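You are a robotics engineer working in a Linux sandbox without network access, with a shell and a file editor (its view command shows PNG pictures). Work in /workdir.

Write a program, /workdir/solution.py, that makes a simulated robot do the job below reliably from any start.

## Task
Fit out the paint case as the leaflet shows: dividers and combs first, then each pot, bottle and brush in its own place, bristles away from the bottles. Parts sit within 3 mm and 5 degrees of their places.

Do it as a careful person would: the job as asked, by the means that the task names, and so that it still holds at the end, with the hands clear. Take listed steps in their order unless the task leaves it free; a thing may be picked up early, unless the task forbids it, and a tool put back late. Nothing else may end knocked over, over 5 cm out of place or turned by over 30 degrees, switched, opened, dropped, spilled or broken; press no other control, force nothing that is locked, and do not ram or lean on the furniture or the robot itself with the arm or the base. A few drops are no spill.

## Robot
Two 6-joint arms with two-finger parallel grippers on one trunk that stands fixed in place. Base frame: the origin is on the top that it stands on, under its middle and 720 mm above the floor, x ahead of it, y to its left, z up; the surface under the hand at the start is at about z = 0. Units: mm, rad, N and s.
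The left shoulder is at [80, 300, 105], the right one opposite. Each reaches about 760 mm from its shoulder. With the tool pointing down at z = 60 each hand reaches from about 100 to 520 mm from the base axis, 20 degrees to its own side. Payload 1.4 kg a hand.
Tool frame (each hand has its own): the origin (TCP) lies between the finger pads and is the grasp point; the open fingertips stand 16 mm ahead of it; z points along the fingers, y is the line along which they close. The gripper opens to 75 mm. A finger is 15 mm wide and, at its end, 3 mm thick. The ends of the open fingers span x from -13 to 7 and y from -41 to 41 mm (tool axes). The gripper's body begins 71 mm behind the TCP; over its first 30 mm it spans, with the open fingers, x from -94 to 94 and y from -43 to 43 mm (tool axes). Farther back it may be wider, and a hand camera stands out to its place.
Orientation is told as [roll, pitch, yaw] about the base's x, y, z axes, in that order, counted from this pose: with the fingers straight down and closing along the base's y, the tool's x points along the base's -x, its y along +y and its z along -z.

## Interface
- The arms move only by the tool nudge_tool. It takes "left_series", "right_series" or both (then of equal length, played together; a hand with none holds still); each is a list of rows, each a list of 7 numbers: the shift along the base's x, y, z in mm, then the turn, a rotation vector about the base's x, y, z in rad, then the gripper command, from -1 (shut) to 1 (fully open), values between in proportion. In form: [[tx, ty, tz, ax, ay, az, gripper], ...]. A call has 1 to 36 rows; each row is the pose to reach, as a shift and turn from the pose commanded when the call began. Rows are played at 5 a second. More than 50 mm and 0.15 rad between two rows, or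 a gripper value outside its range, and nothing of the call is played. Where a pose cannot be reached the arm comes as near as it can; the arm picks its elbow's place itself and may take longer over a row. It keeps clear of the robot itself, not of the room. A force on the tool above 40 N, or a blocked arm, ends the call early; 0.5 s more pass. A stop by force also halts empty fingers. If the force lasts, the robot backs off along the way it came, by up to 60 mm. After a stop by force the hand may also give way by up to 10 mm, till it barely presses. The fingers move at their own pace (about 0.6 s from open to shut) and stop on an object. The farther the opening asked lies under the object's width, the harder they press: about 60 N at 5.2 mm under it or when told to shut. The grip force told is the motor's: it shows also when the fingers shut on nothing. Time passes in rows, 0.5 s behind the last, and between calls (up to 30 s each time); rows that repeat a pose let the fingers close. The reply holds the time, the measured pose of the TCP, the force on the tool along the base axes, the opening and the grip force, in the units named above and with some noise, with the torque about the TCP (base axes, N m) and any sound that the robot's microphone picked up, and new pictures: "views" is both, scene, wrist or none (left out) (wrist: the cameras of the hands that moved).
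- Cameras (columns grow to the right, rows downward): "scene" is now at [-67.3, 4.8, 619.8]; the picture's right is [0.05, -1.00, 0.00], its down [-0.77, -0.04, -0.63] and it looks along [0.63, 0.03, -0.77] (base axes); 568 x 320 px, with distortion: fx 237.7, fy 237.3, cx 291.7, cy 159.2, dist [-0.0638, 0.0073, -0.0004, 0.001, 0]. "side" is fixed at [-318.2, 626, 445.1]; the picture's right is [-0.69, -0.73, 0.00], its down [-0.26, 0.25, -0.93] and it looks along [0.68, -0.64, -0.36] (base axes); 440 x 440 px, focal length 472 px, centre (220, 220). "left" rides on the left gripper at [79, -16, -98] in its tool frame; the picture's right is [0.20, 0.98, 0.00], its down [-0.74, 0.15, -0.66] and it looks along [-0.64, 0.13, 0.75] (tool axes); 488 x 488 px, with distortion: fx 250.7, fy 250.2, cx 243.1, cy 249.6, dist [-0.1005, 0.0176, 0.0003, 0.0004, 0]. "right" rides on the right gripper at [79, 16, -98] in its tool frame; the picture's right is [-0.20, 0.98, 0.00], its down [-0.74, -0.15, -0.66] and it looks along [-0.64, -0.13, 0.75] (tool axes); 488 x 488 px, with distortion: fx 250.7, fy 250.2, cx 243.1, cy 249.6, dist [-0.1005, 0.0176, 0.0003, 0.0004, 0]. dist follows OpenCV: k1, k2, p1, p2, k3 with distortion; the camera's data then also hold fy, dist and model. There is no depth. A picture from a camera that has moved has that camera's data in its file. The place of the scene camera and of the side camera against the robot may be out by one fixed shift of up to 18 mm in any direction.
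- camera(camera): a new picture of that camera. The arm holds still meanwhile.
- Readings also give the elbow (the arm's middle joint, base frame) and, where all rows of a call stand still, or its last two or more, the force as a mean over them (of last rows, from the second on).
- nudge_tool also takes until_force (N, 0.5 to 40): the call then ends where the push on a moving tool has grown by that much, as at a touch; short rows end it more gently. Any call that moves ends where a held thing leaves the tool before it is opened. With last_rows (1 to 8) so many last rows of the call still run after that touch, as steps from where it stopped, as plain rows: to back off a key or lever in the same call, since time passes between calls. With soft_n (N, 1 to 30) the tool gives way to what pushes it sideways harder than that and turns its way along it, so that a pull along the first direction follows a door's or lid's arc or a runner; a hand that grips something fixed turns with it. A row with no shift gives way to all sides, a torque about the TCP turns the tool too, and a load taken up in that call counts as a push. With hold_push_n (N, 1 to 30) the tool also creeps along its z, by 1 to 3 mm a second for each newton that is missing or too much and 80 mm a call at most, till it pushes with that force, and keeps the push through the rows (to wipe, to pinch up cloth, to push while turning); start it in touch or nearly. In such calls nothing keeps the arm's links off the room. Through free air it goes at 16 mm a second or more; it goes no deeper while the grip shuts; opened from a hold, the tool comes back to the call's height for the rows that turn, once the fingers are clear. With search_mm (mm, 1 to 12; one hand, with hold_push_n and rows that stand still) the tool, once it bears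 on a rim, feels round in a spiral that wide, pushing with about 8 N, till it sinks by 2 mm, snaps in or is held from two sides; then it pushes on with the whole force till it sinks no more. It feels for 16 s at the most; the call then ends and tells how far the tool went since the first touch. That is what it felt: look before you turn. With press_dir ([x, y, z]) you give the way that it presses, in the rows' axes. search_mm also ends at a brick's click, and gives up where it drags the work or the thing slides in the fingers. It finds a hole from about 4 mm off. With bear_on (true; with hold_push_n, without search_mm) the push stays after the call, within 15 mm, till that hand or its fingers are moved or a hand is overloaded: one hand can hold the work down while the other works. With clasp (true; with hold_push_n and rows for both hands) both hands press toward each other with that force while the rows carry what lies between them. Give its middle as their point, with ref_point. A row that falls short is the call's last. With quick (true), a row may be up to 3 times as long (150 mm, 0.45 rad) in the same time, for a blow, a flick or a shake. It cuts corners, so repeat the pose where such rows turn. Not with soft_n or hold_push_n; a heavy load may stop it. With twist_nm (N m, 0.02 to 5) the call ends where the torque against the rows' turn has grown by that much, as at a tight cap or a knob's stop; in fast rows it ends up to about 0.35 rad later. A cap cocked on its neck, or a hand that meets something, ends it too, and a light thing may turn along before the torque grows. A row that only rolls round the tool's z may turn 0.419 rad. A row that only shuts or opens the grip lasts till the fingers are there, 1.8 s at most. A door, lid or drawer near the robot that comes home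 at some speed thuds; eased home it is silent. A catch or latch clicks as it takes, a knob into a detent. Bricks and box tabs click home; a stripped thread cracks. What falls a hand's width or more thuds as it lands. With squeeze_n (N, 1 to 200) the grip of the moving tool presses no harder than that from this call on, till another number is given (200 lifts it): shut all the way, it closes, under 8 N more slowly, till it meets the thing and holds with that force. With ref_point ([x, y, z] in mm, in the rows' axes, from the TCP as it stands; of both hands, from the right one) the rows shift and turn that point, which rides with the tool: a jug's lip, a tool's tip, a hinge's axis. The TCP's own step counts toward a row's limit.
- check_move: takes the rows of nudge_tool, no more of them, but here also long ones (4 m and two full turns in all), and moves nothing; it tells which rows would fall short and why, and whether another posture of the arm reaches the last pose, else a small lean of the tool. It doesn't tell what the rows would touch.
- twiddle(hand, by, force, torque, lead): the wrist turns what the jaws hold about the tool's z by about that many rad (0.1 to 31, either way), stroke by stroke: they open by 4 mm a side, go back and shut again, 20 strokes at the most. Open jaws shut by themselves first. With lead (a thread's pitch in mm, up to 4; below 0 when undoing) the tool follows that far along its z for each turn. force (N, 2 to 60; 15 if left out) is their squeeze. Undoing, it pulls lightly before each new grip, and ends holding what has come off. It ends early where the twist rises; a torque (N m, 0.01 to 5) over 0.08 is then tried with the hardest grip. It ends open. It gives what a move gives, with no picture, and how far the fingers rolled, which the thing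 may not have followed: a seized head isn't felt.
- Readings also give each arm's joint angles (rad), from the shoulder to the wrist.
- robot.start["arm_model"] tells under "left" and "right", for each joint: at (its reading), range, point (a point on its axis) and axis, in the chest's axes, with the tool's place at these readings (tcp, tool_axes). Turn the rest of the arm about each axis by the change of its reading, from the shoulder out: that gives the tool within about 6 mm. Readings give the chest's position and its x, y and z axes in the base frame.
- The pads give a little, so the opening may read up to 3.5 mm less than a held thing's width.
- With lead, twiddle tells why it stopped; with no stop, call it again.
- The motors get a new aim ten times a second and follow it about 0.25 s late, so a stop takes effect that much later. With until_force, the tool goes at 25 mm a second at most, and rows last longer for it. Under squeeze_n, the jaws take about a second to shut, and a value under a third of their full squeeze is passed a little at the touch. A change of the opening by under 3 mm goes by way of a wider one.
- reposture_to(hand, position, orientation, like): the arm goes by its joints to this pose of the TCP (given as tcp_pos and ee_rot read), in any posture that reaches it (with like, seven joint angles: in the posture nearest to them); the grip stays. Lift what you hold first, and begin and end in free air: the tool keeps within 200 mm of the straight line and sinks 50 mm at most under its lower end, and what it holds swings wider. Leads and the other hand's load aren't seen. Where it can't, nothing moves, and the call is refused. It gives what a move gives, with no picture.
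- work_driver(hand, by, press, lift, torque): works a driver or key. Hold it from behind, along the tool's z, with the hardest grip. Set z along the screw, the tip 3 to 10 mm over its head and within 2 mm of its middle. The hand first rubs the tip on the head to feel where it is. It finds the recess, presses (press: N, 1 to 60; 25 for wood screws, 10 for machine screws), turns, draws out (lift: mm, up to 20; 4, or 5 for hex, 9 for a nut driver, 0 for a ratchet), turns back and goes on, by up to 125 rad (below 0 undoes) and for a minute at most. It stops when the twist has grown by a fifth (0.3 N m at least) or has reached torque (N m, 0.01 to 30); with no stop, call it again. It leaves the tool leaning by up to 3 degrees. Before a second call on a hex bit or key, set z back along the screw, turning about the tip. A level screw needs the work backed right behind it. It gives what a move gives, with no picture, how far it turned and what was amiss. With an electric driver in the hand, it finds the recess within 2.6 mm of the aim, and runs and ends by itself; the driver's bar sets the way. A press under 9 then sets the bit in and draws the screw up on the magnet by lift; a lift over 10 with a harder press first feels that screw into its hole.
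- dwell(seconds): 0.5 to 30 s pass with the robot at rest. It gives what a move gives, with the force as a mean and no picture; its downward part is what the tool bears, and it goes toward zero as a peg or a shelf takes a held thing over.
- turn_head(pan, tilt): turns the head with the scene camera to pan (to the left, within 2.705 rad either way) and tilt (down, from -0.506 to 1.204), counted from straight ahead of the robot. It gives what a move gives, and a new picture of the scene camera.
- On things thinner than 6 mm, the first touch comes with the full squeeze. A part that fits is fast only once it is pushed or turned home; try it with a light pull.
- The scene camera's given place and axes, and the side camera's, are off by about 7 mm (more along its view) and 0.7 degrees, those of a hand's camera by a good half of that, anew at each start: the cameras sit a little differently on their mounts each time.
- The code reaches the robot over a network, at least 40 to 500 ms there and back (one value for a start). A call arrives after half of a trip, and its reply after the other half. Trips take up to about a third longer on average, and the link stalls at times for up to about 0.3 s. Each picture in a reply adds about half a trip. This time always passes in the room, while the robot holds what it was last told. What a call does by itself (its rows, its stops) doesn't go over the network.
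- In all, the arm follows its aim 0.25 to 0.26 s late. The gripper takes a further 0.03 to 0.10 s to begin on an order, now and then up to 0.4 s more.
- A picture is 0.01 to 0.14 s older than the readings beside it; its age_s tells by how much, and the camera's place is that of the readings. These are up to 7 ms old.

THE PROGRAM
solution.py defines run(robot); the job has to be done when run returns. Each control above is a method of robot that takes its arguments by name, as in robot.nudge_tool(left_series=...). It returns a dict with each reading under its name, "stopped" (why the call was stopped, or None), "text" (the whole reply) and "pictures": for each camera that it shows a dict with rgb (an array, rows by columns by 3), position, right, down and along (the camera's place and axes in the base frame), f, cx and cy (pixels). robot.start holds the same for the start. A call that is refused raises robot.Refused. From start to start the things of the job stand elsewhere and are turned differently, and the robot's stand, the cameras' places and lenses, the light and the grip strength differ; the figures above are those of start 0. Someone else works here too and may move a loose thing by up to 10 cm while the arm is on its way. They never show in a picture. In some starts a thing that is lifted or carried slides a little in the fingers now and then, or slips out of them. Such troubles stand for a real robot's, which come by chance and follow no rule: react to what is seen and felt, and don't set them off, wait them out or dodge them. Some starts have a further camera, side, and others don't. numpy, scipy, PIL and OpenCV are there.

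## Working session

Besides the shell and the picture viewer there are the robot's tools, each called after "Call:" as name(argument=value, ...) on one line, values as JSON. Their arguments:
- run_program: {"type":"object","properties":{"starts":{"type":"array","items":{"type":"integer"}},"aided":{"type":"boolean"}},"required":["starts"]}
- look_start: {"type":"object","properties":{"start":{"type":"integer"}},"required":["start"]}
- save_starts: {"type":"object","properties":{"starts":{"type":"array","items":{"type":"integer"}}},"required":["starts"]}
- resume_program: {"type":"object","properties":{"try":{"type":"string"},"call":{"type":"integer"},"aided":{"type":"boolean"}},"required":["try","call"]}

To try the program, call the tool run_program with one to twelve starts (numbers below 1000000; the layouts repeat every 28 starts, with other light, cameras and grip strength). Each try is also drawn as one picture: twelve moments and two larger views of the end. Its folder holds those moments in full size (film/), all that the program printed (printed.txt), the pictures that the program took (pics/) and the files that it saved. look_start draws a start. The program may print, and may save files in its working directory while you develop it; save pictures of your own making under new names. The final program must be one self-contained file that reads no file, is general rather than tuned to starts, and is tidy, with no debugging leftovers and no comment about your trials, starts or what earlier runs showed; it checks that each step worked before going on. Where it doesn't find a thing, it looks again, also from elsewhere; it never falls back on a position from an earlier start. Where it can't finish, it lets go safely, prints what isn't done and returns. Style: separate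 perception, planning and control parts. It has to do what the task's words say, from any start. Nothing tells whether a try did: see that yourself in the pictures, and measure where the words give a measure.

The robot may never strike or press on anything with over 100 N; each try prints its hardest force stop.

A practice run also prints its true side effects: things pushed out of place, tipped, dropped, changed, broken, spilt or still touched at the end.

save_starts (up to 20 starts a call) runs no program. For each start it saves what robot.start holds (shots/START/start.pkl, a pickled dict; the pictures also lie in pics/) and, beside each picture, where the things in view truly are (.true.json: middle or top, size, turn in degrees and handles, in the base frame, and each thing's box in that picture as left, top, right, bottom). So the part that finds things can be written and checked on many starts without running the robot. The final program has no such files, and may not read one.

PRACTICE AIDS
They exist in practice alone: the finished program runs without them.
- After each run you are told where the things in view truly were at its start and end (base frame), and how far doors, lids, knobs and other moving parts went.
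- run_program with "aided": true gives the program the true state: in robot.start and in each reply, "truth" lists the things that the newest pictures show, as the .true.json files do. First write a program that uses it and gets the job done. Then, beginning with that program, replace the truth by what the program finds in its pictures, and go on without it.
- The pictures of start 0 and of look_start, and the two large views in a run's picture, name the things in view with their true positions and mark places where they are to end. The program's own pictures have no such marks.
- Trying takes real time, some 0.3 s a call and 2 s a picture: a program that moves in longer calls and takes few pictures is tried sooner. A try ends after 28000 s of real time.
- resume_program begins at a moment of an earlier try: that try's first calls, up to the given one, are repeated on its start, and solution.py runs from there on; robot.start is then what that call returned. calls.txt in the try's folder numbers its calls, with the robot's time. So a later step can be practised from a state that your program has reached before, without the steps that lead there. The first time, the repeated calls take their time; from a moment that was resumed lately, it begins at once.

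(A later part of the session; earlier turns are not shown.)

```bash
cd /workdir; wc -l src/*; cat src/10* src/20* src/30*
```

```text
   191 src/10_geometry.py
   165 src/20_shapes.py
   190 src/30_models.py
   222 src/40_view.py
   342 src/45_locate.py
    69 src/50_calibration.py
   177 src/55_world.py
   491 src/60_planning.py
   175 src/70_control.py
   543 src/80_job.py
    10 src/90_run.py
  2575 total
"""Fits out the paint case: dividers, combs, pots, bottles and brushes.

Parts of the program:
  geometry    frames, the arm's kinematics and the shapes of the things
  perception  finds the things in pictures and calibrates the arms on the case
  planning    chooses hands, grips, viewpoints and clear paths
  control     moves the arms, grips, and feels the parts into their places
  job         the order of work, its checks and its second attempts

Units are mm, rad and N. Poses are 4 x 4 matrices. The case's frame has its origin
under its middle, x towards its back wall and y to the left.
"""
import collections
import contextlib
import copy
import functools
import itertools
import re

import cv2
import numpy as np
from scipy.optimize import least_squares
from scipy.sparse.csgraph import dijkstra
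from scipy.spatial import ConvexHull, cKDTree
from scipy.spatial.transform import Rotation

# =============================================================================
# Geometry: frames
# =============================================================================

X, Y, Z = np.eye(3)
SAME = np.eye(4)
RANDOM = np.random.default_rng(0)


def rot(vector):
    """The rotation matrix of a rotation vector."""
    return cv2.Rodrigues(np.asarray(vector, float))[0]


def rotvec(matrix):
    return Rotation.from_matrix(matrix[:3, :3]).as_rotvec()


def frame(position=(0, 0, 0), rotation=np.eye(3)):
    pose = np.eye(4)
    pose[:3, :3], pose[:3, 3] = rotation, position
    return pose


def planar(x, y, yaw=0.0, z=0.0):
    return frame((x, y, z), rot(yaw * Z))


def heading(pose):
    return np.arctan2(pose[1, 0] - pose[0, 1], pose[0, 0] + pose[1, 1])


def inverse(pose):
    return frame(-pose[:3, :3].T @ pose[:3, 3], pose[:3, :3].T)


def apply(pose, points):
    return np.asarray(points) @ pose[:3, :3].T + pose[:3, 3]


def twist(motion, pivot=(0, 0, 0)):
    """A shift motion[:3] and a turn motion[3:] about the pivot."""
    turn = rot(motion[3:])
    return frame(np.add(pivot, motion[:3]) - turn @ pivot, turn)


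def difference(a, b):
    """Shift and rotation vector that lead from pose a to pose b."""
    return np.r_[b[:3, 3] - a[:3, 3], rotvec(b[:3, :3] @ a[:3, :3].T)]


def between(a, b, share):
    return twist(difference(a, b) * share, a[:3, 3]) @ a


def raised(pose, height):
    return frame(height * Z) @ pose


def levelled(pose, height):
    return planar(*pose[:2, 3], heading(pose), height)


def norm(vectors):
    return np.sqrt(np.square(vectors).sum(-1))


def unit(vectors):
    return vectors / np.maximum(norm(vectors), 1e-9)[..., None]


def from_line(points, a, b):
    """Distances from the line that runs from a to b."""
    share = np.clip((points - a) @ (b - a) / ((b - a) @ (b - a)), 0, 1)
    return norm(points - a - share[:, None] * (b - a))


def grid(*axes):
    return np.stack(np.meshgrid(*axes, indexing="ij"), -1).reshape(-1, len(axes)).astype(float)


def circle(count, phase=0.0):
    angles = phase + np.arange(count) * 2 * np.pi / count
    return np.c_[np.cos(angles), np.sin(angles), np.zeros(count)]


def spread(a, b, spacing):
    """Evenly spaced points on the line from a to b, short of its ends."""
    a, b = np.asarray(a, float), np.asarray(b, float)
    count = max(1, int(norm(b - a) / spacing))
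    return a + (b - a) * ((np.arange(count) + 0.5) / count)[:, None]


# =============================================================================
# Geometry: the arms (the right one mirrors the left one)
# =============================================================================

HANDS = ("left", "right")
MIRROR = {"left": np.eye(4), "right": np.diag([1.0, -1, 1, 1])}
ARM_BASE = np.array([60.0, 300, 105])
SHOULDER_OUT, UPPER_ARM, FOREARM, ELBOW_BEND, WRIST_LINK = 20.0, 264.0, 252.3, 0.24, 74.0
TCP_FROM_WRIST = np.array([44.0, 0, 166.3])
JOINT_RANGE = np.array([[-2.583, 3.019], [-1.536, 2.059], [0.3, 3.054],
                        [-1.536, 1.536], [0.035, 3.107], [-2.059, 2.059]])
JOINT_STIFFNESS = np.array([80.0, 80, 80, 10, 10, 10]) * 1000  # N mm / rad
JOINT_PLAY = np.array([4, 9, 5, 4.5, 5.5, 5.5]) / 1000  # how far friction lets a joint trail its aim
HOME = np.array([0, 0.45, 1.29, 1.41, np.pi / 2, 0])
FULL_OPENING = 75.0
POINTING_DOWN = np.diag([-1.0, 1, -1])
CAMERA_MOUNT = {"left": frame((78.62, -16.31, -97.6), rot((-0.5995, -0.4881, 1.3036))),
                "right": frame((78.62, 16.31, -97.6), rot((-0.5149, -0.6325, 1.6899)))}


def chain(q, hand):
    """The tool's pose, and a point on each joint's axis."""
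    swing = rot(-q[0] * Z)
    pitch = np.cumsum(q[1:4]) - (0, ELBOW_BEND, 0)
    links = np.c_[np.sin(pitch), np.zeros(3), np.cos(pitch)] * [[UPPER_ARM], [FOREARM], [WRIST_LINK]]
    joints = ARM_BASE + np.cumsum(np.vstack([0 * X, SHOULDER_OUT * X, links, 0 * X]), 0) @ swing.T
    turn = swing @ rot(pitch[2] * Y) @ rot((np.pi / 2 - q[4]) * X) @ rot(-q[5] * Z)
    mirror = MIRROR[hand]
    return mirror @ frame(joints[5] + turn @ TCP_FROM_WRIST, turn) @ mirror, apply(mirror, joints)


def forward(q, hand):
    return chain(q, hand)[0]


def jacobian(q, hand, point):
    """The motion of the tool about a point in its frame, for each joint."""
    here = forward(q, hand) @ frame(point)
    return np.array([difference(here, forward(q + 1e-4 * e, hand) @ frame(point)) for e in np.eye(6)]).T / 1e-4


def joint_angles(pose, hand):
    """The elbow-up posture for a tool pose, or None beyond the arm's length."""
    pose = MIRROR[hand] @ pose @ MIRROR[hand]
    across, along = pose[:3, 0], pose[:3, 2]
    wrist = pose[:3, 3] - pose[:3, :3] @ TCP_FROM_WRIST - ARM_BASE
    azimuth = np.arctan2(wrist[1], wrist[0])
    outward = np.array([np.cos(azimuth), np.sin(azimuth), 0])
    sideways = np.array([-outward[1], outward[0], 0])
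    pitch = np.arctan2(along @ outward, along[2]) % (2 * np.pi)
    front = np.sin(pitch) * Z - np.cos(pitch) * outward
    u = wrist @ outward - SHOULDER_OUT - WRIST_LINK * np.sin(pitch)
    v = wrist[2] - WRIST_LINK * np.cos(pitch)
    cosine = (u * u + v * v - UPPER_ARM ** 2 - FOREARM ** 2) / (2 * UPPER_ARM * FOREARM)
    if abs(cosine) >= 1:
        return None
    bend = np.arccos(cosine)
    shoulder = np.arctan2(u, v) - np.arctan2(FOREARM * np.sin(bend), UPPER_ARM + FOREARM * cosine)
    elbow = bend + ELBOW_BEND
    return np.array([-azimuth, shoulder, elbow, pitch - shoulder - elbow,
                     np.arccos(np.clip(-along @ sideways, -1, 1)),
                     np.arctan2(-pose[:3, 1] @ front, -across @ front)])


def joint_margin(q):
    return -1.0 if q is None else min((q - JOINT_RANGE[:, 0]).min(), (JOINT_RANGE[:, 1] - q).min())


def hand_pose(position, yaw=0.0, lean=0.0, roll=0.0):
    """A pose with the fingers down, leaning towards the direction yaw."""
    return frame(position, rot(yaw * Z) @ rot(-lean * Y) @ rot(roll * X) @ POINTING_DOWN)


# =============================================================================
# Geometry: shapes
# =============================================================================

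BEVEL = 0.17  # how far inside its sharp edge a wooden edge shows


class Solid:
    """A union of convex pieces, each given by its corners."""

    def __init__(self, corner_sets):
        self.corner_sets = [np.asarray(corners, float) for corners in corner_sets]
        faces = [np.unique(ConvexHull(corners).equations.round(6), axis=0) for corners in self.corner_sets]
        most = max(map(len, faces))
        self.planes = np.array([np.resize(planes, (most, 4)) for planes in faces])
        self.corners = np.vstack(self.corner_sets)
        low, high = self.corners.min(0), self.corners.max(0)
        self.middle, self.size = (low + high) / 2, high - low
        self.radius = norm(self.size) / 2
        self.paint, self.twins = {}, ()  # the twins are the colours of things of the same shape

    def painted(self, rule):
        """Colours the surface: rule is a colour's name, or gives one for each point (x, y, z)."""
        points = self.cloud(np.clip(self.radius / 12, 4, 20))
        names = np.array([rule if isinstance(rule, str) else rule(*point) for point in points])
        self.paint = {name: points[names == name] for name in dict.fromkeys(names) if name}
        return self

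    def distance(self, points):
        """Distance from the surface, negative inside; it errs on the short side."""
        levels = self.planes[..., :3] @ points.T + self.planes[..., 3:]
        return levels.max(1).min(0)

    def hides(self, eye, points, grow=-0.05):
        """Whether the solid, grown by so much, lies between the eye and each point."""
        rays, centre = points - eye, self.middle - eye
        hidden = centre @ centre - (rays @ centre) ** 2 / (rays * rays).sum(1) < (self.radius + 2 * grow + 1) ** 2
        if hidden.any():
            rate = self.planes[..., :3] @ rays[hidden].T
            room = grow - self.planes[..., :3] @ eye - self.planes[..., 3]
            reach = room[..., None] / np.where(np.abs(rate) < 1e-9, 1e-9, rate)
            enter = np.where(rate <= -1e-9, reach, -np.inf).max(1)
            leave = np.where(rate > -1e-9, reach, np.inf).min(1)
            hidden[hidden] = ((enter < leave) & (enter < 1) & (leave > 0)).any(0)
        return hidden

    def cloud(self, spacing):
        """Points that cover the edges and faces."""
        points = []
        for corners in self.corner_sets:
            for a, b, c in corners[ConvexHull(corners).simplices]:
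                steps = int(max(norm(b - a), norm(c - a), norm(c - b)) / spacing * 1.5) + 1
                weights = grid(*[np.linspace(0, 1, steps + 1)] * 2)
                points.append(a + weights[weights.sum(1) < 1.001] @ (b - a, c - a))
        points = np.vstack(points)
        points = np.vstack([self.corners, points[RANDOM.permutation(len(points))]])
        return points[np.unique(np.floor((points - self.middle) / spacing), axis=0, return_index=True)[1]]


class Blocks(Solid):
    """Boxes with boxes cut out of them, each as ((x0, x1), (y0, y1), (z0, z1))."""

    def __init__(self, boxes, cuts=(), rings=(), spacing=3.0):
        boxes, cuts = (np.array(b, float).reshape(-1, 3, 2) for b in (boxes, cuts))
        self.marks = [np.unique(np.r_[boxes[:, axis].ravel(), cuts[:, axis].ravel()]) for axis in range(3)]
        self.filled = np.zeros([len(marks) + 1 for marks in self.marks], bool)
        for group, value in ((boxes, True), (cuts, False)):
            for box in group:
                self.filled[tuple(slice(*(np.searchsorted(m, span) + 1)) for m, span in zip(self.marks, box))] = value
        super().__init__([grid(*box) for box in self._pieces()])
        rows = [(point, unit(b - a)) for a, b in self._edges() for point in spread(a, b, min(spacing, norm(b - a) / 4.5))]
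        for x, y, z, radius in rings:
            rows += [((x, y, z) + radius * out, np.cross(Z, out)) for out in circle(36)]
        self.edge_points, self.edge_directions = np.array(rows).transpose(1, 0, 2)
        inward = sum(np.outer(self.distance(self.edge_points + 0.1 * way) < 0, way) for way in grid(*[(-1, 1)] * 3))
        self.bevelled = self.edge_points + BEVEL * np.sign(inward)

    def _pieces(self):
        left = self.filled.copy()
        while left.any():
            low = np.array(np.unravel_index(left.argmax(), left.shape))
            high = low + 1
            for step in np.eye(3, dtype=int):
                while self.filled[tuple(map(slice, low, high + step))].all():
                    high = high + step
            left[tuple(map(slice, low, high))] = False
            yield [(marks[a - 1], marks[b - 1]) for marks, a, b in zip(self.marks, low, high)]

    def _edges(self):
        """The two ends of each edge: an odd number of the four cells round it is filled."""
        for a in range(3):
            b, c = (a + 1) % 3, (a + 2) % 3
            cells = self.filled.transpose(a, b, c)
            odd = cells[:, :-1, :-1] ^ cells[:, 1:, :-1] ^ cells[:, :-1, 1:] ^ cells[:, 1:, 1:]
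            for j, k in np.ndindex(odd.shape[1:]):
                for ends in self.marks[a][np.flatnonzero(np.diff(odd[:, j, k]))].reshape(-1, 2):
                    edge = np.zeros((2, 3))
                    edge[:, a], edge[:, b], edge[:, c] = ends, self.marks[b][j], self.marks[c][k]
                    yield edge

    def edges(self, eye):
        """Points and directions of the edges that the eye sees."""
        seen = ~self.hides(eye, self.edge_points)
        return self.bevelled[seen], self.edge_directions[seen]


class Turned(Solid):
    """A body of revolution, from convex runs of (radius, height), with the rings that show on it.

    Its axis is z, turned by the given rotation.
    """

    def __init__(self, runs, rings, turn=np.eye(3), spacing=2.5):
        super().__init__([np.vstack([r * circle(16) + z * Z for r, z in run]) @ turn.T for run in runs])
        self.runs, self.turn, self.spacing = runs, turn, spacing
        outward = [circle(max(40, int(2 * np.pi * radius / spacing))) for radius, _ in rings]
        self.ring_points = np.vstack([radius * out + z * Z for (radius, z), out in zip(rings, outward)])
        self.ring_directions = np.cross(Z, np.vstack(outward))

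    def edges(self, eye):
        points, directions = [self.ring_points], [self.ring_directions]
        x, y, height = eye @ self.turn
        for run in self.runs:
            for (r0, z0), (r1, z1) in zip(run, run[1:]):
                cosine = (r0 + (r1 - r0) / (z1 - z0) * (height - z0)) / max(np.hypot(x, y), 1e-6)
                for side in (-1, 1) if abs(cosine) < 1 else ():
                    out = circle(1, np.arctan2(y, x) + side * np.arccos(cosine))[0]
                    a, b = r0 * out + z0 * Z, r1 * out + z1 * Z
                    points.append(spread(a, b, self.spacing))
                    directions.append(np.tile(unit(b - a), (len(points[-1]), 1)))
        points, directions = np.vstack(points) @ self.turn.T, np.vstack(directions) @ self.turn.T
        seen = ~self.hides(eye, points)
        return points[seen], directions[seen]


class Group:
    """Several shapes, each with its pose, taken as one."""

    def __init__(self, members):
        self.members = members
        self.corner_sets = [apply(pose, corners) for shape, pose in members for corners in shape.corner_sets]
        low, high = np.vstack(self.corner_sets).min(0), np.vstack(self.corner_sets).max(0)
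        self.middle, self.size, self.radius = (low + high) / 2, high - low, norm(high - low) / 2
        self.paint, self.twins = {}, ()
        for shape, pose in members:
            for name, points in shape.paint.items():
                self.paint[name] = np.vstack([self.paint.get(name, np.zeros((0, 3))), apply(pose, points)])

    def hides(self, eye, points, grow=-0.05, but=None):
        hidden = np.zeros(len(points), bool)
        for shape, pose in (member for member in self.members if member is not but):
            back = inverse(pose)
            hidden[~hidden] = shape.hides(apply(back, eye), apply(back, points[~hidden]), grow)
        return hidden

    def edges(self, eye):
        points, directions = [], []
        for member in self.members:
            shape, pose = member
            own, along = shape.edges(apply(inverse(pose), eye))
            seen = ~self.hides(eye, apply(pose, own), -1.5 * BEVEL, but=member)
            points.append(apply(pose, own[seen]))
            directions.append(along[seen] @ pose[:3, :3].T)
        return np.vstack(points), np.vstack(directions)

# =============================================================================
# Geometry: the things of the job, and the robot's bulk
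# =============================================================================

ANY = (-200, 200)
RIM, FLOOR, GROOVE_FLOOR, BLOCK_TOP = 44.0, 12.0, 5.0, 30.0
LONG_SLOT = 36.8
CROSS_SLOTS = (90, 45, 0, -45, -90)
GROOVES = (60, -35)
POT_CELLS = {"red": 113.6, "orange": 67.5, "yellow": 22.5, "green": -22.5, "blue": -67.5, "purple": -113.6}
BOTTLE_HOLES = {"brown": -8.1, "oil": -59.1}
BRUSH_NOTCHES = {"black": 3, "blue": -21, "green": -45, "red": -69}


def about(middle, width):
    return middle - width / 2, middle + width / 2


def post(*levels):
    """An upright convex body from (x, y, z, radius) levels."""
    return np.vstack([(x, y, z) + radius * circle(12) for x, y, z, radius in levels])


CASE = Blocks([[(-95, 95), (-145, 145), (0, RIM)]],
              [[(-85, 85), (-88, 135), (FLOOR, 60)], [(17.8, 85), (-135, 135), (FLOOR, 60)],
               [(-85, 85), (-135, 135), (BLOCK_TOP, 60)], [about(LONG_SLOT, 5.8), (-139.4, 139.4), (FLOOR, 60)],
               *[[(17.8, 89.4), about(y, 5.8), (FLOOR, 60)] for y in CROSS_SLOTS],
               *[[(-81.4, 15.4), about(y, 12.8), (GROOVE_FLOOR, 60)] for y in GROOVES]],
              [(x, -111, BLOCK_TOP, 16.6) for x in BOTTLE_HOLES.values()]).painted("red wood")
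LONG_DIVIDER = Blocks([[(-139, 139), (-2.5, 2.5), (0, 30)]],
                      [[about(x, 5.8), ANY, (14.6, 60)] for x in CROSS_SLOTS]).painted("pale wood")
SHORT_DIVIDER = Blocks([[(-33.5, 33.5), (-2.5, 2.5), (0, 30)]],
                       [[about(-18.5, 5.8), ANY, (-9, 15.4)]], spacing=2).painted("pale wood")
COMB = Blocks([[(-48, 48), (-6, 6), (0, 30)]],
              [[about(x, 11), ANY, (21, 60)] for x in (-36, -12, 12, 36)], spacing=2.5).painted("dark wood")
STAND = Blocks([[(-30, 30), (-16, 16), (0, 13.5)]], [[ANY, (-3.4, 3.4), (5, 60)]]).painted("pale wood")
RACK_SLOTS = (72, 36, 0, -36, -72)
RACK = Blocks([[(-32, 32), (-84, 84), (0, 13.5)]],
              [[ANY, about(y, 6.8), (5, 60)] for y in RACK_SLOTS]).painted("wood")
BRUSH_SEATS = [planar(2.9, y, 0, 20) for y in (-54, -18, 18, 54)]
BRUSH_RACK = Blocks([[(-58.3, 41.5), (-68, 68), (0, 5)], *[[about(x, 10), (-68, 68), (0, 20)] for x in (-53.3, 36.5)]],
                    [[ANY, about(seat[1, 3], 10), (15.6, 60)] for seat in BRUSH_SEATS]).painted("wood")


def pot_shape(colour):
    shape = Turned([[(17.2, 0), (18.1, 2.5), (18.1, 41), (17.7, 43)], [(17.7, 43), (17.7, 55.5), (14.8, 56.4)]],
                   [(17.3, 0.4), (17.72, 43.3), (17.8, 55.5), (14.87, 56.45)])
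    shape.twins = list(POT_CELLS)
    return shape.painted(lambda x, y, z: colour if z < 42 or np.hypot(x, y) < 14 else "black" if z > 44 else "")


def bottle_shape(colour, cap):
    shape = Turned([[(15.2, 0), (16.1, 2.5), (16.1, 50), (7.6, 60)], [(10.4, 60), (10.4, 74)]],
                   [(15.4, 0.4), (10.45, 60.2), (10.5, 73.8)])
    return shape.painted(lambda x, y, z: cap if z > 61 else colour if z < 52 else "")


def brush_shape(colour=""):
    """Its axis is x, with the bristles towards +x."""
    neck = {"red": 1.4, "blue": 3.4, "black": 4.1}.get(colour, 2.8)
    shape = Turned([[(1.9, -95), (4.25, -72), (4.3, 49), (neck, 70)], [(neck, 70), (neck + 0.75, 78), (0.55, 95)]],
                   [(1.9, -95), (4.35, 44), (neck, 70)], turn=rot(np.pi / 2 * Y))
    return shape.painted(lambda x, y, z: colour if x < 42 else "pale wood" if 72 < x < 88 else "")


def leaflet_shape():
    """The leaning sheet, with the origin under the middle of its foot."""
    sheet = Blocks([[(0, 1.5), (-210, 210), (0, 297)]], spacing=8).painted("white")
    return Group([(sheet, frame(rotation=rot(0.436 * Y)))])


LEAFLET = leaflet_shape()
LEAFLET_ROOM = Solid([[(x, y, z) for y in (-210, 210) for x, z in ((0, 0), (126, 270), (200, 0), (200, 270))]])

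FINGER_LEVELS = ((15.5, -4, 2.6), (-12, -26, 7.4), (-50, -48, 24), (-62, -52, 26))  # z, far x, thickness
FINGERS = {side: Solid([[(x, side * y, z) for z, far, thick in levels for x in (far, 7) for y in (0, thick)]
                        for levels in (FINGER_LEVELS[:2], FINGER_LEVELS[1:])]) for side in (-1, 1)}
PALM = Solid([grid((-90, 9), (-48, 48), (-60, -85)), post((-44, 0, -85, 34), (-44, 0, -195, 34))])
TRUNK = Solid([post((0, 0, 0, 52), (0, 0, 50, 52), (0, 0, 105, 36)), post((0, 0, 100, 24), (-130, 0, 560, 24)),
               *[post((60, y, 0, 38), (60, y, 60, 38)) for y in (-300, 300)],
               *[grid((24, 96), about(y, 202), (0, 3)) for y in (-300, 300)]])
WALL = Solid([grid((660, 900), (-900, 900), (0, 900))])
NEXT_DOOR = Solid([grid((80, 400), (-1200, -610), (0, 280))])  # the next workplace's leaflet, from the case
SHOULDER, SHOULDER_ROOM = ({hand: Solid([post((60, y, 45, 55 + gap), (60, y, 165 + gap, 60 + gap))])
                            for hand, y in zip(HANDS, (300, -300))} for gap in (-6, 22))


def gripper_shape(opening):
    fingers = [(shape, frame(side * opening / 2 * Y)) for side, shape in FINGERS.items()]
    return Group([*fingers, (PALM, SAME)])


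def arm_solids(hand, q, tool, opening):
    """The links, the camera and the gripper of an arm, each with its pose."""
    joints = chain(q, hand)[1]
    ball = np.vstack([np.eye(3), -np.eye(3), unit(grid(*[(-1, 1)] * 3))])
    links = Solid([np.vstack([a + 48 * ball, b + 48 * ball]) for a, b in zip(joints[:4], joints[1:])])
    camera = Solid([np.vstack([end + 22 * ball for end in (CAMERA_MOUNT[hand][:3, 3], -110 * Z)])])
    return [(links, SAME), (camera, tool), *((shape, tool @ pose) for shape, pose in gripper_shape(opening).members)]


LYING = frame(rotation=rot(np.pi / 2 * Y))
ROLLED = [frame(rotation=rot(quarters * np.pi / 2 * X)) for quarters in (0, 1, -1, 2)]


class Thing:
    """Something on the table. Its seat is its pose in its holder (a thing or an arm), or in the world.

    It is sure once it has been seen from close by, till something tells otherwise.
    """

    def __init__(self, name, shape, turns=1, kind=""):
        self.name, self.shape, self.turns, self.kind = name, shape, turns, kind
        self.symmetries = [planar(0, 0, 2 * np.pi * k / turns) for k in range(turns)]
        if kind == "brush":
            self.symmetries = [frame(rotation=rot(roll * X)) for roll in (0, 0.2, -0.2, 0.4, -0.4)]
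        self.round, self.flat = turns > 2, kind in ("long", "short", "comb")
        self.attitudes = ROLLED if self.flat else [SAME, LYING][:1 + self.round]  # in which it can rest
        self.rest, self.bulk = -shape.corners[:, 2].min(), shape.cloud(8)
        self.holder = self.seat = None
        self.sure = self.dropped = False

    @property
    def known(self):
        return self.seat is not None and (self.holder is None or self.holder.known)

    @property
    def pose(self):
        return self.seat if self.holder is None else self.holder.pose @ self.seat

    def resting(self, attitude, x, y, yaw):
        """Its pose as it rests on the table in an attitude, with its middle over (x, y)."""
        centred = attitude @ frame(-self.shape.middle)
        return planar(x, y, yaw, -apply(centred, self.shape.corners)[:, 2].min()) @ centred

    def fallen(self, pose):
        """Whether, in this pose, it is a part that doesn't stand upright on the table."""
        return bool(self.kind) and (pose[2, 2] < 0.95 or pose[2, 3] > self.rest + 9)

    def put(self, pose, holder=None):
        self.holder, self.seat = holder, pose if holder is None else inverse(holder.pose) @ pose


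class Part(Thing):
    """A thing to be fitted.

    places: its pose in the case, or several to choose from. width: between the fingers, as it goes in.
    grips: the points at which it may be gripped, with their costs.
    mouth: the height in the case of its origin as it begins to enter its place.
    """

    def __init__(self, name, kind, shape, places, turns, width, grips, mouth):
        super().__init__(name, shape, turns, kind)
        self.places, self.width, self.grips, self.mouth = places, width, grips, mouth
        self.gap = 10 if kind == "brush" else 14  # how much wider the fingers are as they come for it
        self.loose = kind in ("pot", "brush")  # its place leaves it more room than the job does
        self.place, self.fitted = places[0], False
        self.grip = None  # the tool's pose in its frame, as planned
        self.origin = None, None  # the holder and the seat that it was taken from
        self.trim = np.zeros(2)  # how far beside its place to aim

    def by_edges(self, grip):
        """Whether a grip takes a flat part by its top and bottom edges."""
        return self.flat and abs(grip[2, 1]) > 0.7

    def span(self, grip):
        """Its width between the fingers."""
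        return self.shape.size[2] if self.by_edges(grip) else self.width


def leaflet_parts():
    """The parts in the order of the leaflet's steps."""
    across = np.pi / 2
    parts = [Part("long divider", "long", LONG_DIVIDER, [planar(LONG_SLOT, 0, across, FLOOR)], 2, 5,
                  {(x, 0, 28): 0.6 * (abs(x) > 45) for x in (-22.5, 22.5, -67.5, 67.5)}, RIM)]
    parts += [Part(f"short divider {k + 1}", "short", SHORT_DIVIDER,
                   [planar(LONG_SLOT + 18.5, y, 0, FLOOR) for y in CROSS_SLOTS], 1, 5, {(3, 0, 29): 0}, RIM)
              for k in range(5)]
    parts += [Part(f"comb {k + 1}", "comb", COMB, [planar(-33, y, 0, GROOVE_FLOOR) for y in GROOVES], 2, 12,
                   {(0, 0, 26): 0}, FLOOR) for k in range(2)]
    parts += [Part(f"{colour} pot", "pot", pot_shape(colour), [planar(62.1, y, 0, FLOOR)], 24, 36,
                   {(0, 0, 56): 0, (0, 0, 47): 0.8}, RIM)
              for colour, y in POT_CELLS.items()]
    parts += [Part(f"{colour} bottle", "bottle", bottle_shape(colour, cap), [planar(x, -111, 0, FLOOR)], 24, 32,
                   {(0, 0, 50): 0}, BLOCK_TOP) for (colour, x), cap in zip(BOTTLE_HOLES.items(), ("black", "white"))]
    parts += [Part(f"{colour} brush", "brush", brush_shape(colour), [planar(x, 23.5, across, 30.4)], 1, 8.8,
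                   {(-10, 0, 8): 0, (14, 0, 8): 0.2, (-10, 0, 13): 2.5}, 37.0) for colour, x in BRUSH_NOTCHES.items()]
    return parts
```

```bash
cd /workdir; cat src/40*
```

```text
# =============================================================================
# Perception: pictures
# =============================================================================

# Hue (degrees), saturation and brightness ranges, with the table as grey of brightness 1.
COLOURS = {
    "red wood": ((9, 28), (0.15, 0.8), (0.35, 3.0)),
    "pale wood": ((25, 50), (0.18, 0.62), (0.45, 3.0)),
    "wood": ((16, 45), (0.2, 0.7), (0.5, 3.0)),
    "dark wood": ((-8, 34), (0.11, 0.75), (0.12, 0.9)),
    "red": ((-16, 10), (0.28, 1.1), (0.25, 3.0)),
    "orange": ((17, 35), (0.4, 1.1), (0.5, 3.0)),
    "yellow": ((40, 66), (0.32, 1.1), (0.4, 3.0)),
    "green": ((85, 165), (0.18, 1.1), (0.2, 3.0)),
    "blue": ((205, 245), (0.26, 1.1), (0.25, 3.0)),
    "purple": ((258, 305), (0.2, 1.1), (0.25, 3.0)),
    "oil": ((32, 52), (0.33, 1.1), (0.45, 3.0)),
    "brown": ((-8, 34), (0.11, 1.1), (0.08, 0.9)),
    "black": (None, (-0.1, 0.3), (0.01, 0.66)),
    "white": (None, (-0.1, 0.24), (1.22, 9.0)),
    "grey": (None, (-0.1, 0.11), (0.62, 1.3)),
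}
TABLE = grid(np.arange(0, 620, 12), np.arange(-700, 850, 12), [0])
LEVELS = 4
DIRECTIONS = 12


class View:
    """A picture, its camera, and the shapes (shape, pose) that stand in front of what is looked for."""

    def __init__(self, picture, pose, blinds=()):
        self.rgb, self.pose, self.blinds = picture["rgb"], pose, list(blinds)
        self.focal = np.array([picture["f"], picture.get("fy", picture["f"])])
        self.centre = np.array([picture["cx"], picture["cy"]])
        self.distortion = np.array(picture.get("dist", np.zeros(5)), float)
        self.size = np.array(self.rgb.shape[1::-1])
        self.tone = cv2.GaussianBlur(self.rgb.astype(np.float32) + 8, (0, 0), 0.6)
        self.free = np.ones((1, *self.rgb.shape[:2]), np.uint8)
        self.fresh = np.ones((DIRECTIONS, *self.rgb.shape[:2]), np.uint8)  # where edges aren't accounted for
        self.maps = {}

    def cover(self, shape, pose):
        """Rules out the pixels of a shape that is accounted for."""
        for corners in shape.corner_sets:
            pixels = self.project(apply(pose, (corners[:, None] + corners[::3]).reshape(-1, 3) / 2))
            pixels = np.vstack([pixels, self.project(apply(pose, corners))])
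            if np.abs(pixels).max() < 1e4:
                outline = cv2.convexHull(np.rint(pixels).astype(np.int32))
                cv2.fillConvexPoly(self.free[0], outline, 0)
                cv2.polylines(self.free[0], [outline], True, 0, 2)

    def behind(self, solids):
        """The same view with more shapes that may stand in front."""
        view = copy.copy(self)
        view.blinds = self.blinds + solids
        return view

    def covered(self, solids):
        """The same view with some shapes ruled out."""
        view = copy.copy(self)
        view.free = self.free.copy()
        for shape, pose in solids:
            view.cover(shape, pose)
        return view

    def without_edges(self, points, directions):
        """The same view with some edges accounted for."""
        view = copy.copy(self)
        view.fresh, view.maps = self.fresh.copy(), {}
        ends = np.stack([self.project(points + 2 * side * directions) for side in (-1, 1)], 1)
        for (a, b), layer in zip(np.rint(ends).astype(int), layer_of(ends[:, 1] - ends[:, 0])):
            for near in (-1, 0, 1):
                cv2.line(view.fresh[(layer + near) % DIRECTIONS], a, b, 0, 4)
        return view

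    @property
    def eye(self):
        return self.pose[:3, 3]

    def project(self, points):
        """Pixels of points; those outside the lens's field land far off the picture."""
        local = (points - self.eye) @ self.pose[:3, :3]
        depth = np.maximum(local[..., 2], 1e-3)
        x, y = local[..., 0] / depth, local[..., 1] / depth
        square = np.minimum(x * x + y * y, 3.5)
        k1, k2, p1, p2 = self.distortion[:4]
        gain = 1 + k1 * square + k2 * square * square
        near = square < 3.5
        bent = np.stack([x * gain + near * (2 * p1 * x * y + p2 * (square + 2 * x * x)),
                         y * gain + near * (2 * p2 * x * y + p1 * (square + 2 * y * y))], -1)
        return np.clip(bent * self.focal + self.centre, -1e4, 1e4)

    def contains(self, pixels, border=3):
        return ((pixels > border) & (pixels < self.size - 1 - border)).all(-1)

    def sees(self, points):
        pixels = self.project(points)
        seen = self.contains(pixels) & (look_up(self.free, pixels) > 0)
        for shape, pose in self.blinds:
            back = inverse(pose)
            seen[seen] = ~shape.hides(apply(back, self.eye), apply(back, points[seen]), 2.0)
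        return seen

    def is_fresh(self, pixels, normals):
        return look_up(self.fresh, pixels, layer_of(normals[:, ::-1] * (1, -1)))

    def normals(self, points, directions):
        """Pixels of edge points, the edges' normals there, and their length in pixels per mm."""
        pixels = self.project(points)
        along = (self.project(points + 0.05 * directions) - pixels) / 0.05
        return pixels, unit(along)[..., ::-1] * (1, -1), norm(along)

    def hsv(self):
        """Hue, saturation and brightness, balanced on the table's grey as it is lit around each pixel."""
        if "hsv" not in self.maps:
            smooth = cv2.GaussianBlur(self.rgb.astype(np.float32) + 1, (0, 0), 0.5)
            pixels = self.project(TABLE[self.sees(TABLE)])
            grey = look_up(smooth[None], pixels)
            plain = grey.min(1) > 0.8 * grey.max(1)
            pixels, grey = pixels[plain], grey[plain]
            if len(grey) < 40:
                light = np.float32(125)
            else:
                cast = np.median(grey / grey.mean(1)[:, None], 0)
                light = (lighting(pixels, grey.mean(1), self.size)[..., None] * cast).astype(np.float32)
            self.maps["hsv"] = cv2.split(cv2.cvtColor(smooth / light, cv2.COLOR_RGB2HSV))
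        return self.maps["hsv"]

    def colour(self, name, level=0):
        """How well each pixel has the colour, from 0 to 1; each level halves the sharpness."""
        if (name, level) not in self.maps:
            if level:
                match = cv2.GaussianBlur(self.colour(name, level - 1)[0], (0, 0), 0.9 * 2 ** (level - 1))
            else:
                (hue, saturation, value), (hues, saturations, values) = self.hsv(), COLOURS[name]
                match = within(saturation, saturations, 0.1) * within(np.log(value), np.log(values), 0.25)
                if hues:
                    match *= within((hue + 40) % 360 - 40, hues, 6)
            self.maps[name, level] = match.astype(np.float32)[None]
        return self.maps[name, level]

    def edges(self, level=0):
        """For each direction, how clearly each pixel shows an edge across it, from 0 to 1."""
        if level not in self.maps:
            if level:
                wider = np.ones((2 ** (level - 1) + 1 | 1,) * 2)
                maps = [cv2.blur(cv2.dilate(layer, wider), (2 ** level + 1,) * 2) for layer in self.edges(level - 1)]
            else:
                gx, gy = (cv2.Sobel(np.sqrt(self.tone), -1, *order) * 2 for order in ((1, 0), (0, 1)))
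                xx, xy, yy = (gx * gx).mean(2), (gx * gy).mean(2), (gy * gy).mean(2)
                maps = []
                for c, s in circle(2 * DIRECTIONS)[:DIRECTIONS, :2].astype(np.float32):
                    across = np.maximum(xx * c * c + 2 * xy * c * s + yy * s * s, 0)
                    clear = np.maximum(np.sqrt(across) - 1.5 * np.sqrt(np.maximum(xx + yy - across, 0)) - 0.5, 0)
                    maps.append(cv2.GaussianBlur(clear / (clear + 4), (0, 0), 0.8))
                maps = maps * self.fresh
            self.maps[level] = np.array(maps)
        return self.maps[level]

    def busy(self):
        """How thickly clear edges that aren't accounted for lie around each pixel."""
        clear = within(self.edges().max(0), (0.5, 9), 0.25) * cv2.erode(self.free[0], np.ones((7, 7)))
        return cv2.GaussianBlur(clear, (0, 0), 4)[None]


def layer_of(along):
    """Which of the directions an edge has that runs along so in the picture."""
    return np.rint(np.arctan2(-along[..., 0], along[..., 1]) / np.pi * DIRECTIONS).astype(int) % DIRECTIONS


def lighting(pixels, brightness, size):
    """A smooth brightness over the whole picture that fits most of the samples."""
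    def terms(at):
        x, y = (2 * at / size - 1).T
        return np.c_[np.ones(len(x)), x, y, x * x, x * y, y * y]

    known, level = terms(pixels), np.log(brightness / np.median(brightness))
    fitted, stiffness = np.zeros(6), np.diag([0, 1, 1, 2, 2, 2])
    for _ in range(8):
        trust = 1 / (1 + ((level - known @ fitted) / 0.15) ** 2) ** 2
        fitted = np.linalg.solve((known.T * trust) @ known + stiffness, (known.T * trust) @ level)
    coarse = terms(grid(*[np.linspace(0, side, 24) for side in size])) @ fitted
    coarse = np.clip(coarse, *np.percentile(known @ fitted, (1, 99))).reshape(24, 24).T
    return cv2.resize(np.exp(coarse), tuple(size)) * np.median(brightness)


def within(values, span, softness):
    return np.clip(0.5 + np.minimum(values - span[0], span[1] - values) / softness, 0, 1)


def look_up(maps, pixels, layers=0):
    cells = np.clip(np.rint(pixels).astype(int), 0, np.array(maps.shape[2:0:-1]) - 1)
    return maps[layers, cells[..., 1], cells[..., 0]]


def sample(image, pixels):
    """The image at pixels given as rows x columns x 2."""
    return cv2.remap(image, pixels.astype(np.float32), None, cv2.INTER_LINEAR, borderMode=cv2.BORDER_REPLICATE)


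def find_edges(image, pixels, normals, reach, rising=False):
    """Offset along each normal of the likeliest edge, and its strength (0 where there is none).

    With rising, only edges that get brighter along the normal count.
    """
    step = 0.5 if reach <= 4 else 1.0
    offsets = np.arange(-reach - 2 * step, reach + 2.1 * step, step)
    line = pixels[:, None] + offsets[:, None] * normals[:, None]
    along = normals[:, None, ::-1] * (1, -1)
    profile = np.mean([sample(image, line + shift * along) for shift in (-1.5, 0, 1.5)], 0)
    slope = (profile[:, 2:] - profile[:, :-2]) * 4 / step / np.sqrt(profile.mean(1, keepdims=True))
    strength = np.sqrt((slope ** 2).mean(2))
    before, middle, after = strength[:, :-2], strength[:, 1:-1], strength[:, 2:]
    peak = (middle >= before) & (middle > after) & (middle > 1.5)
    if rising:
        peak &= slope[:, 1:-1].sum(2) > 0
    merit = peak * middle / (middle + 5) * np.exp(-0.5 * (offsets[2:-2] / (0.7 * reach)) ** 2)
    best = np.arange(len(pixels)), merit.argmax(1)
    a, b, c, found = before[best], middle[best], after[best], peak[best]
    return offsets[2:-2][best[1]] + found * step * 0.5 * (a - c) / np.minimum(a - 2 * b + c, -1e-6), b * found
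```

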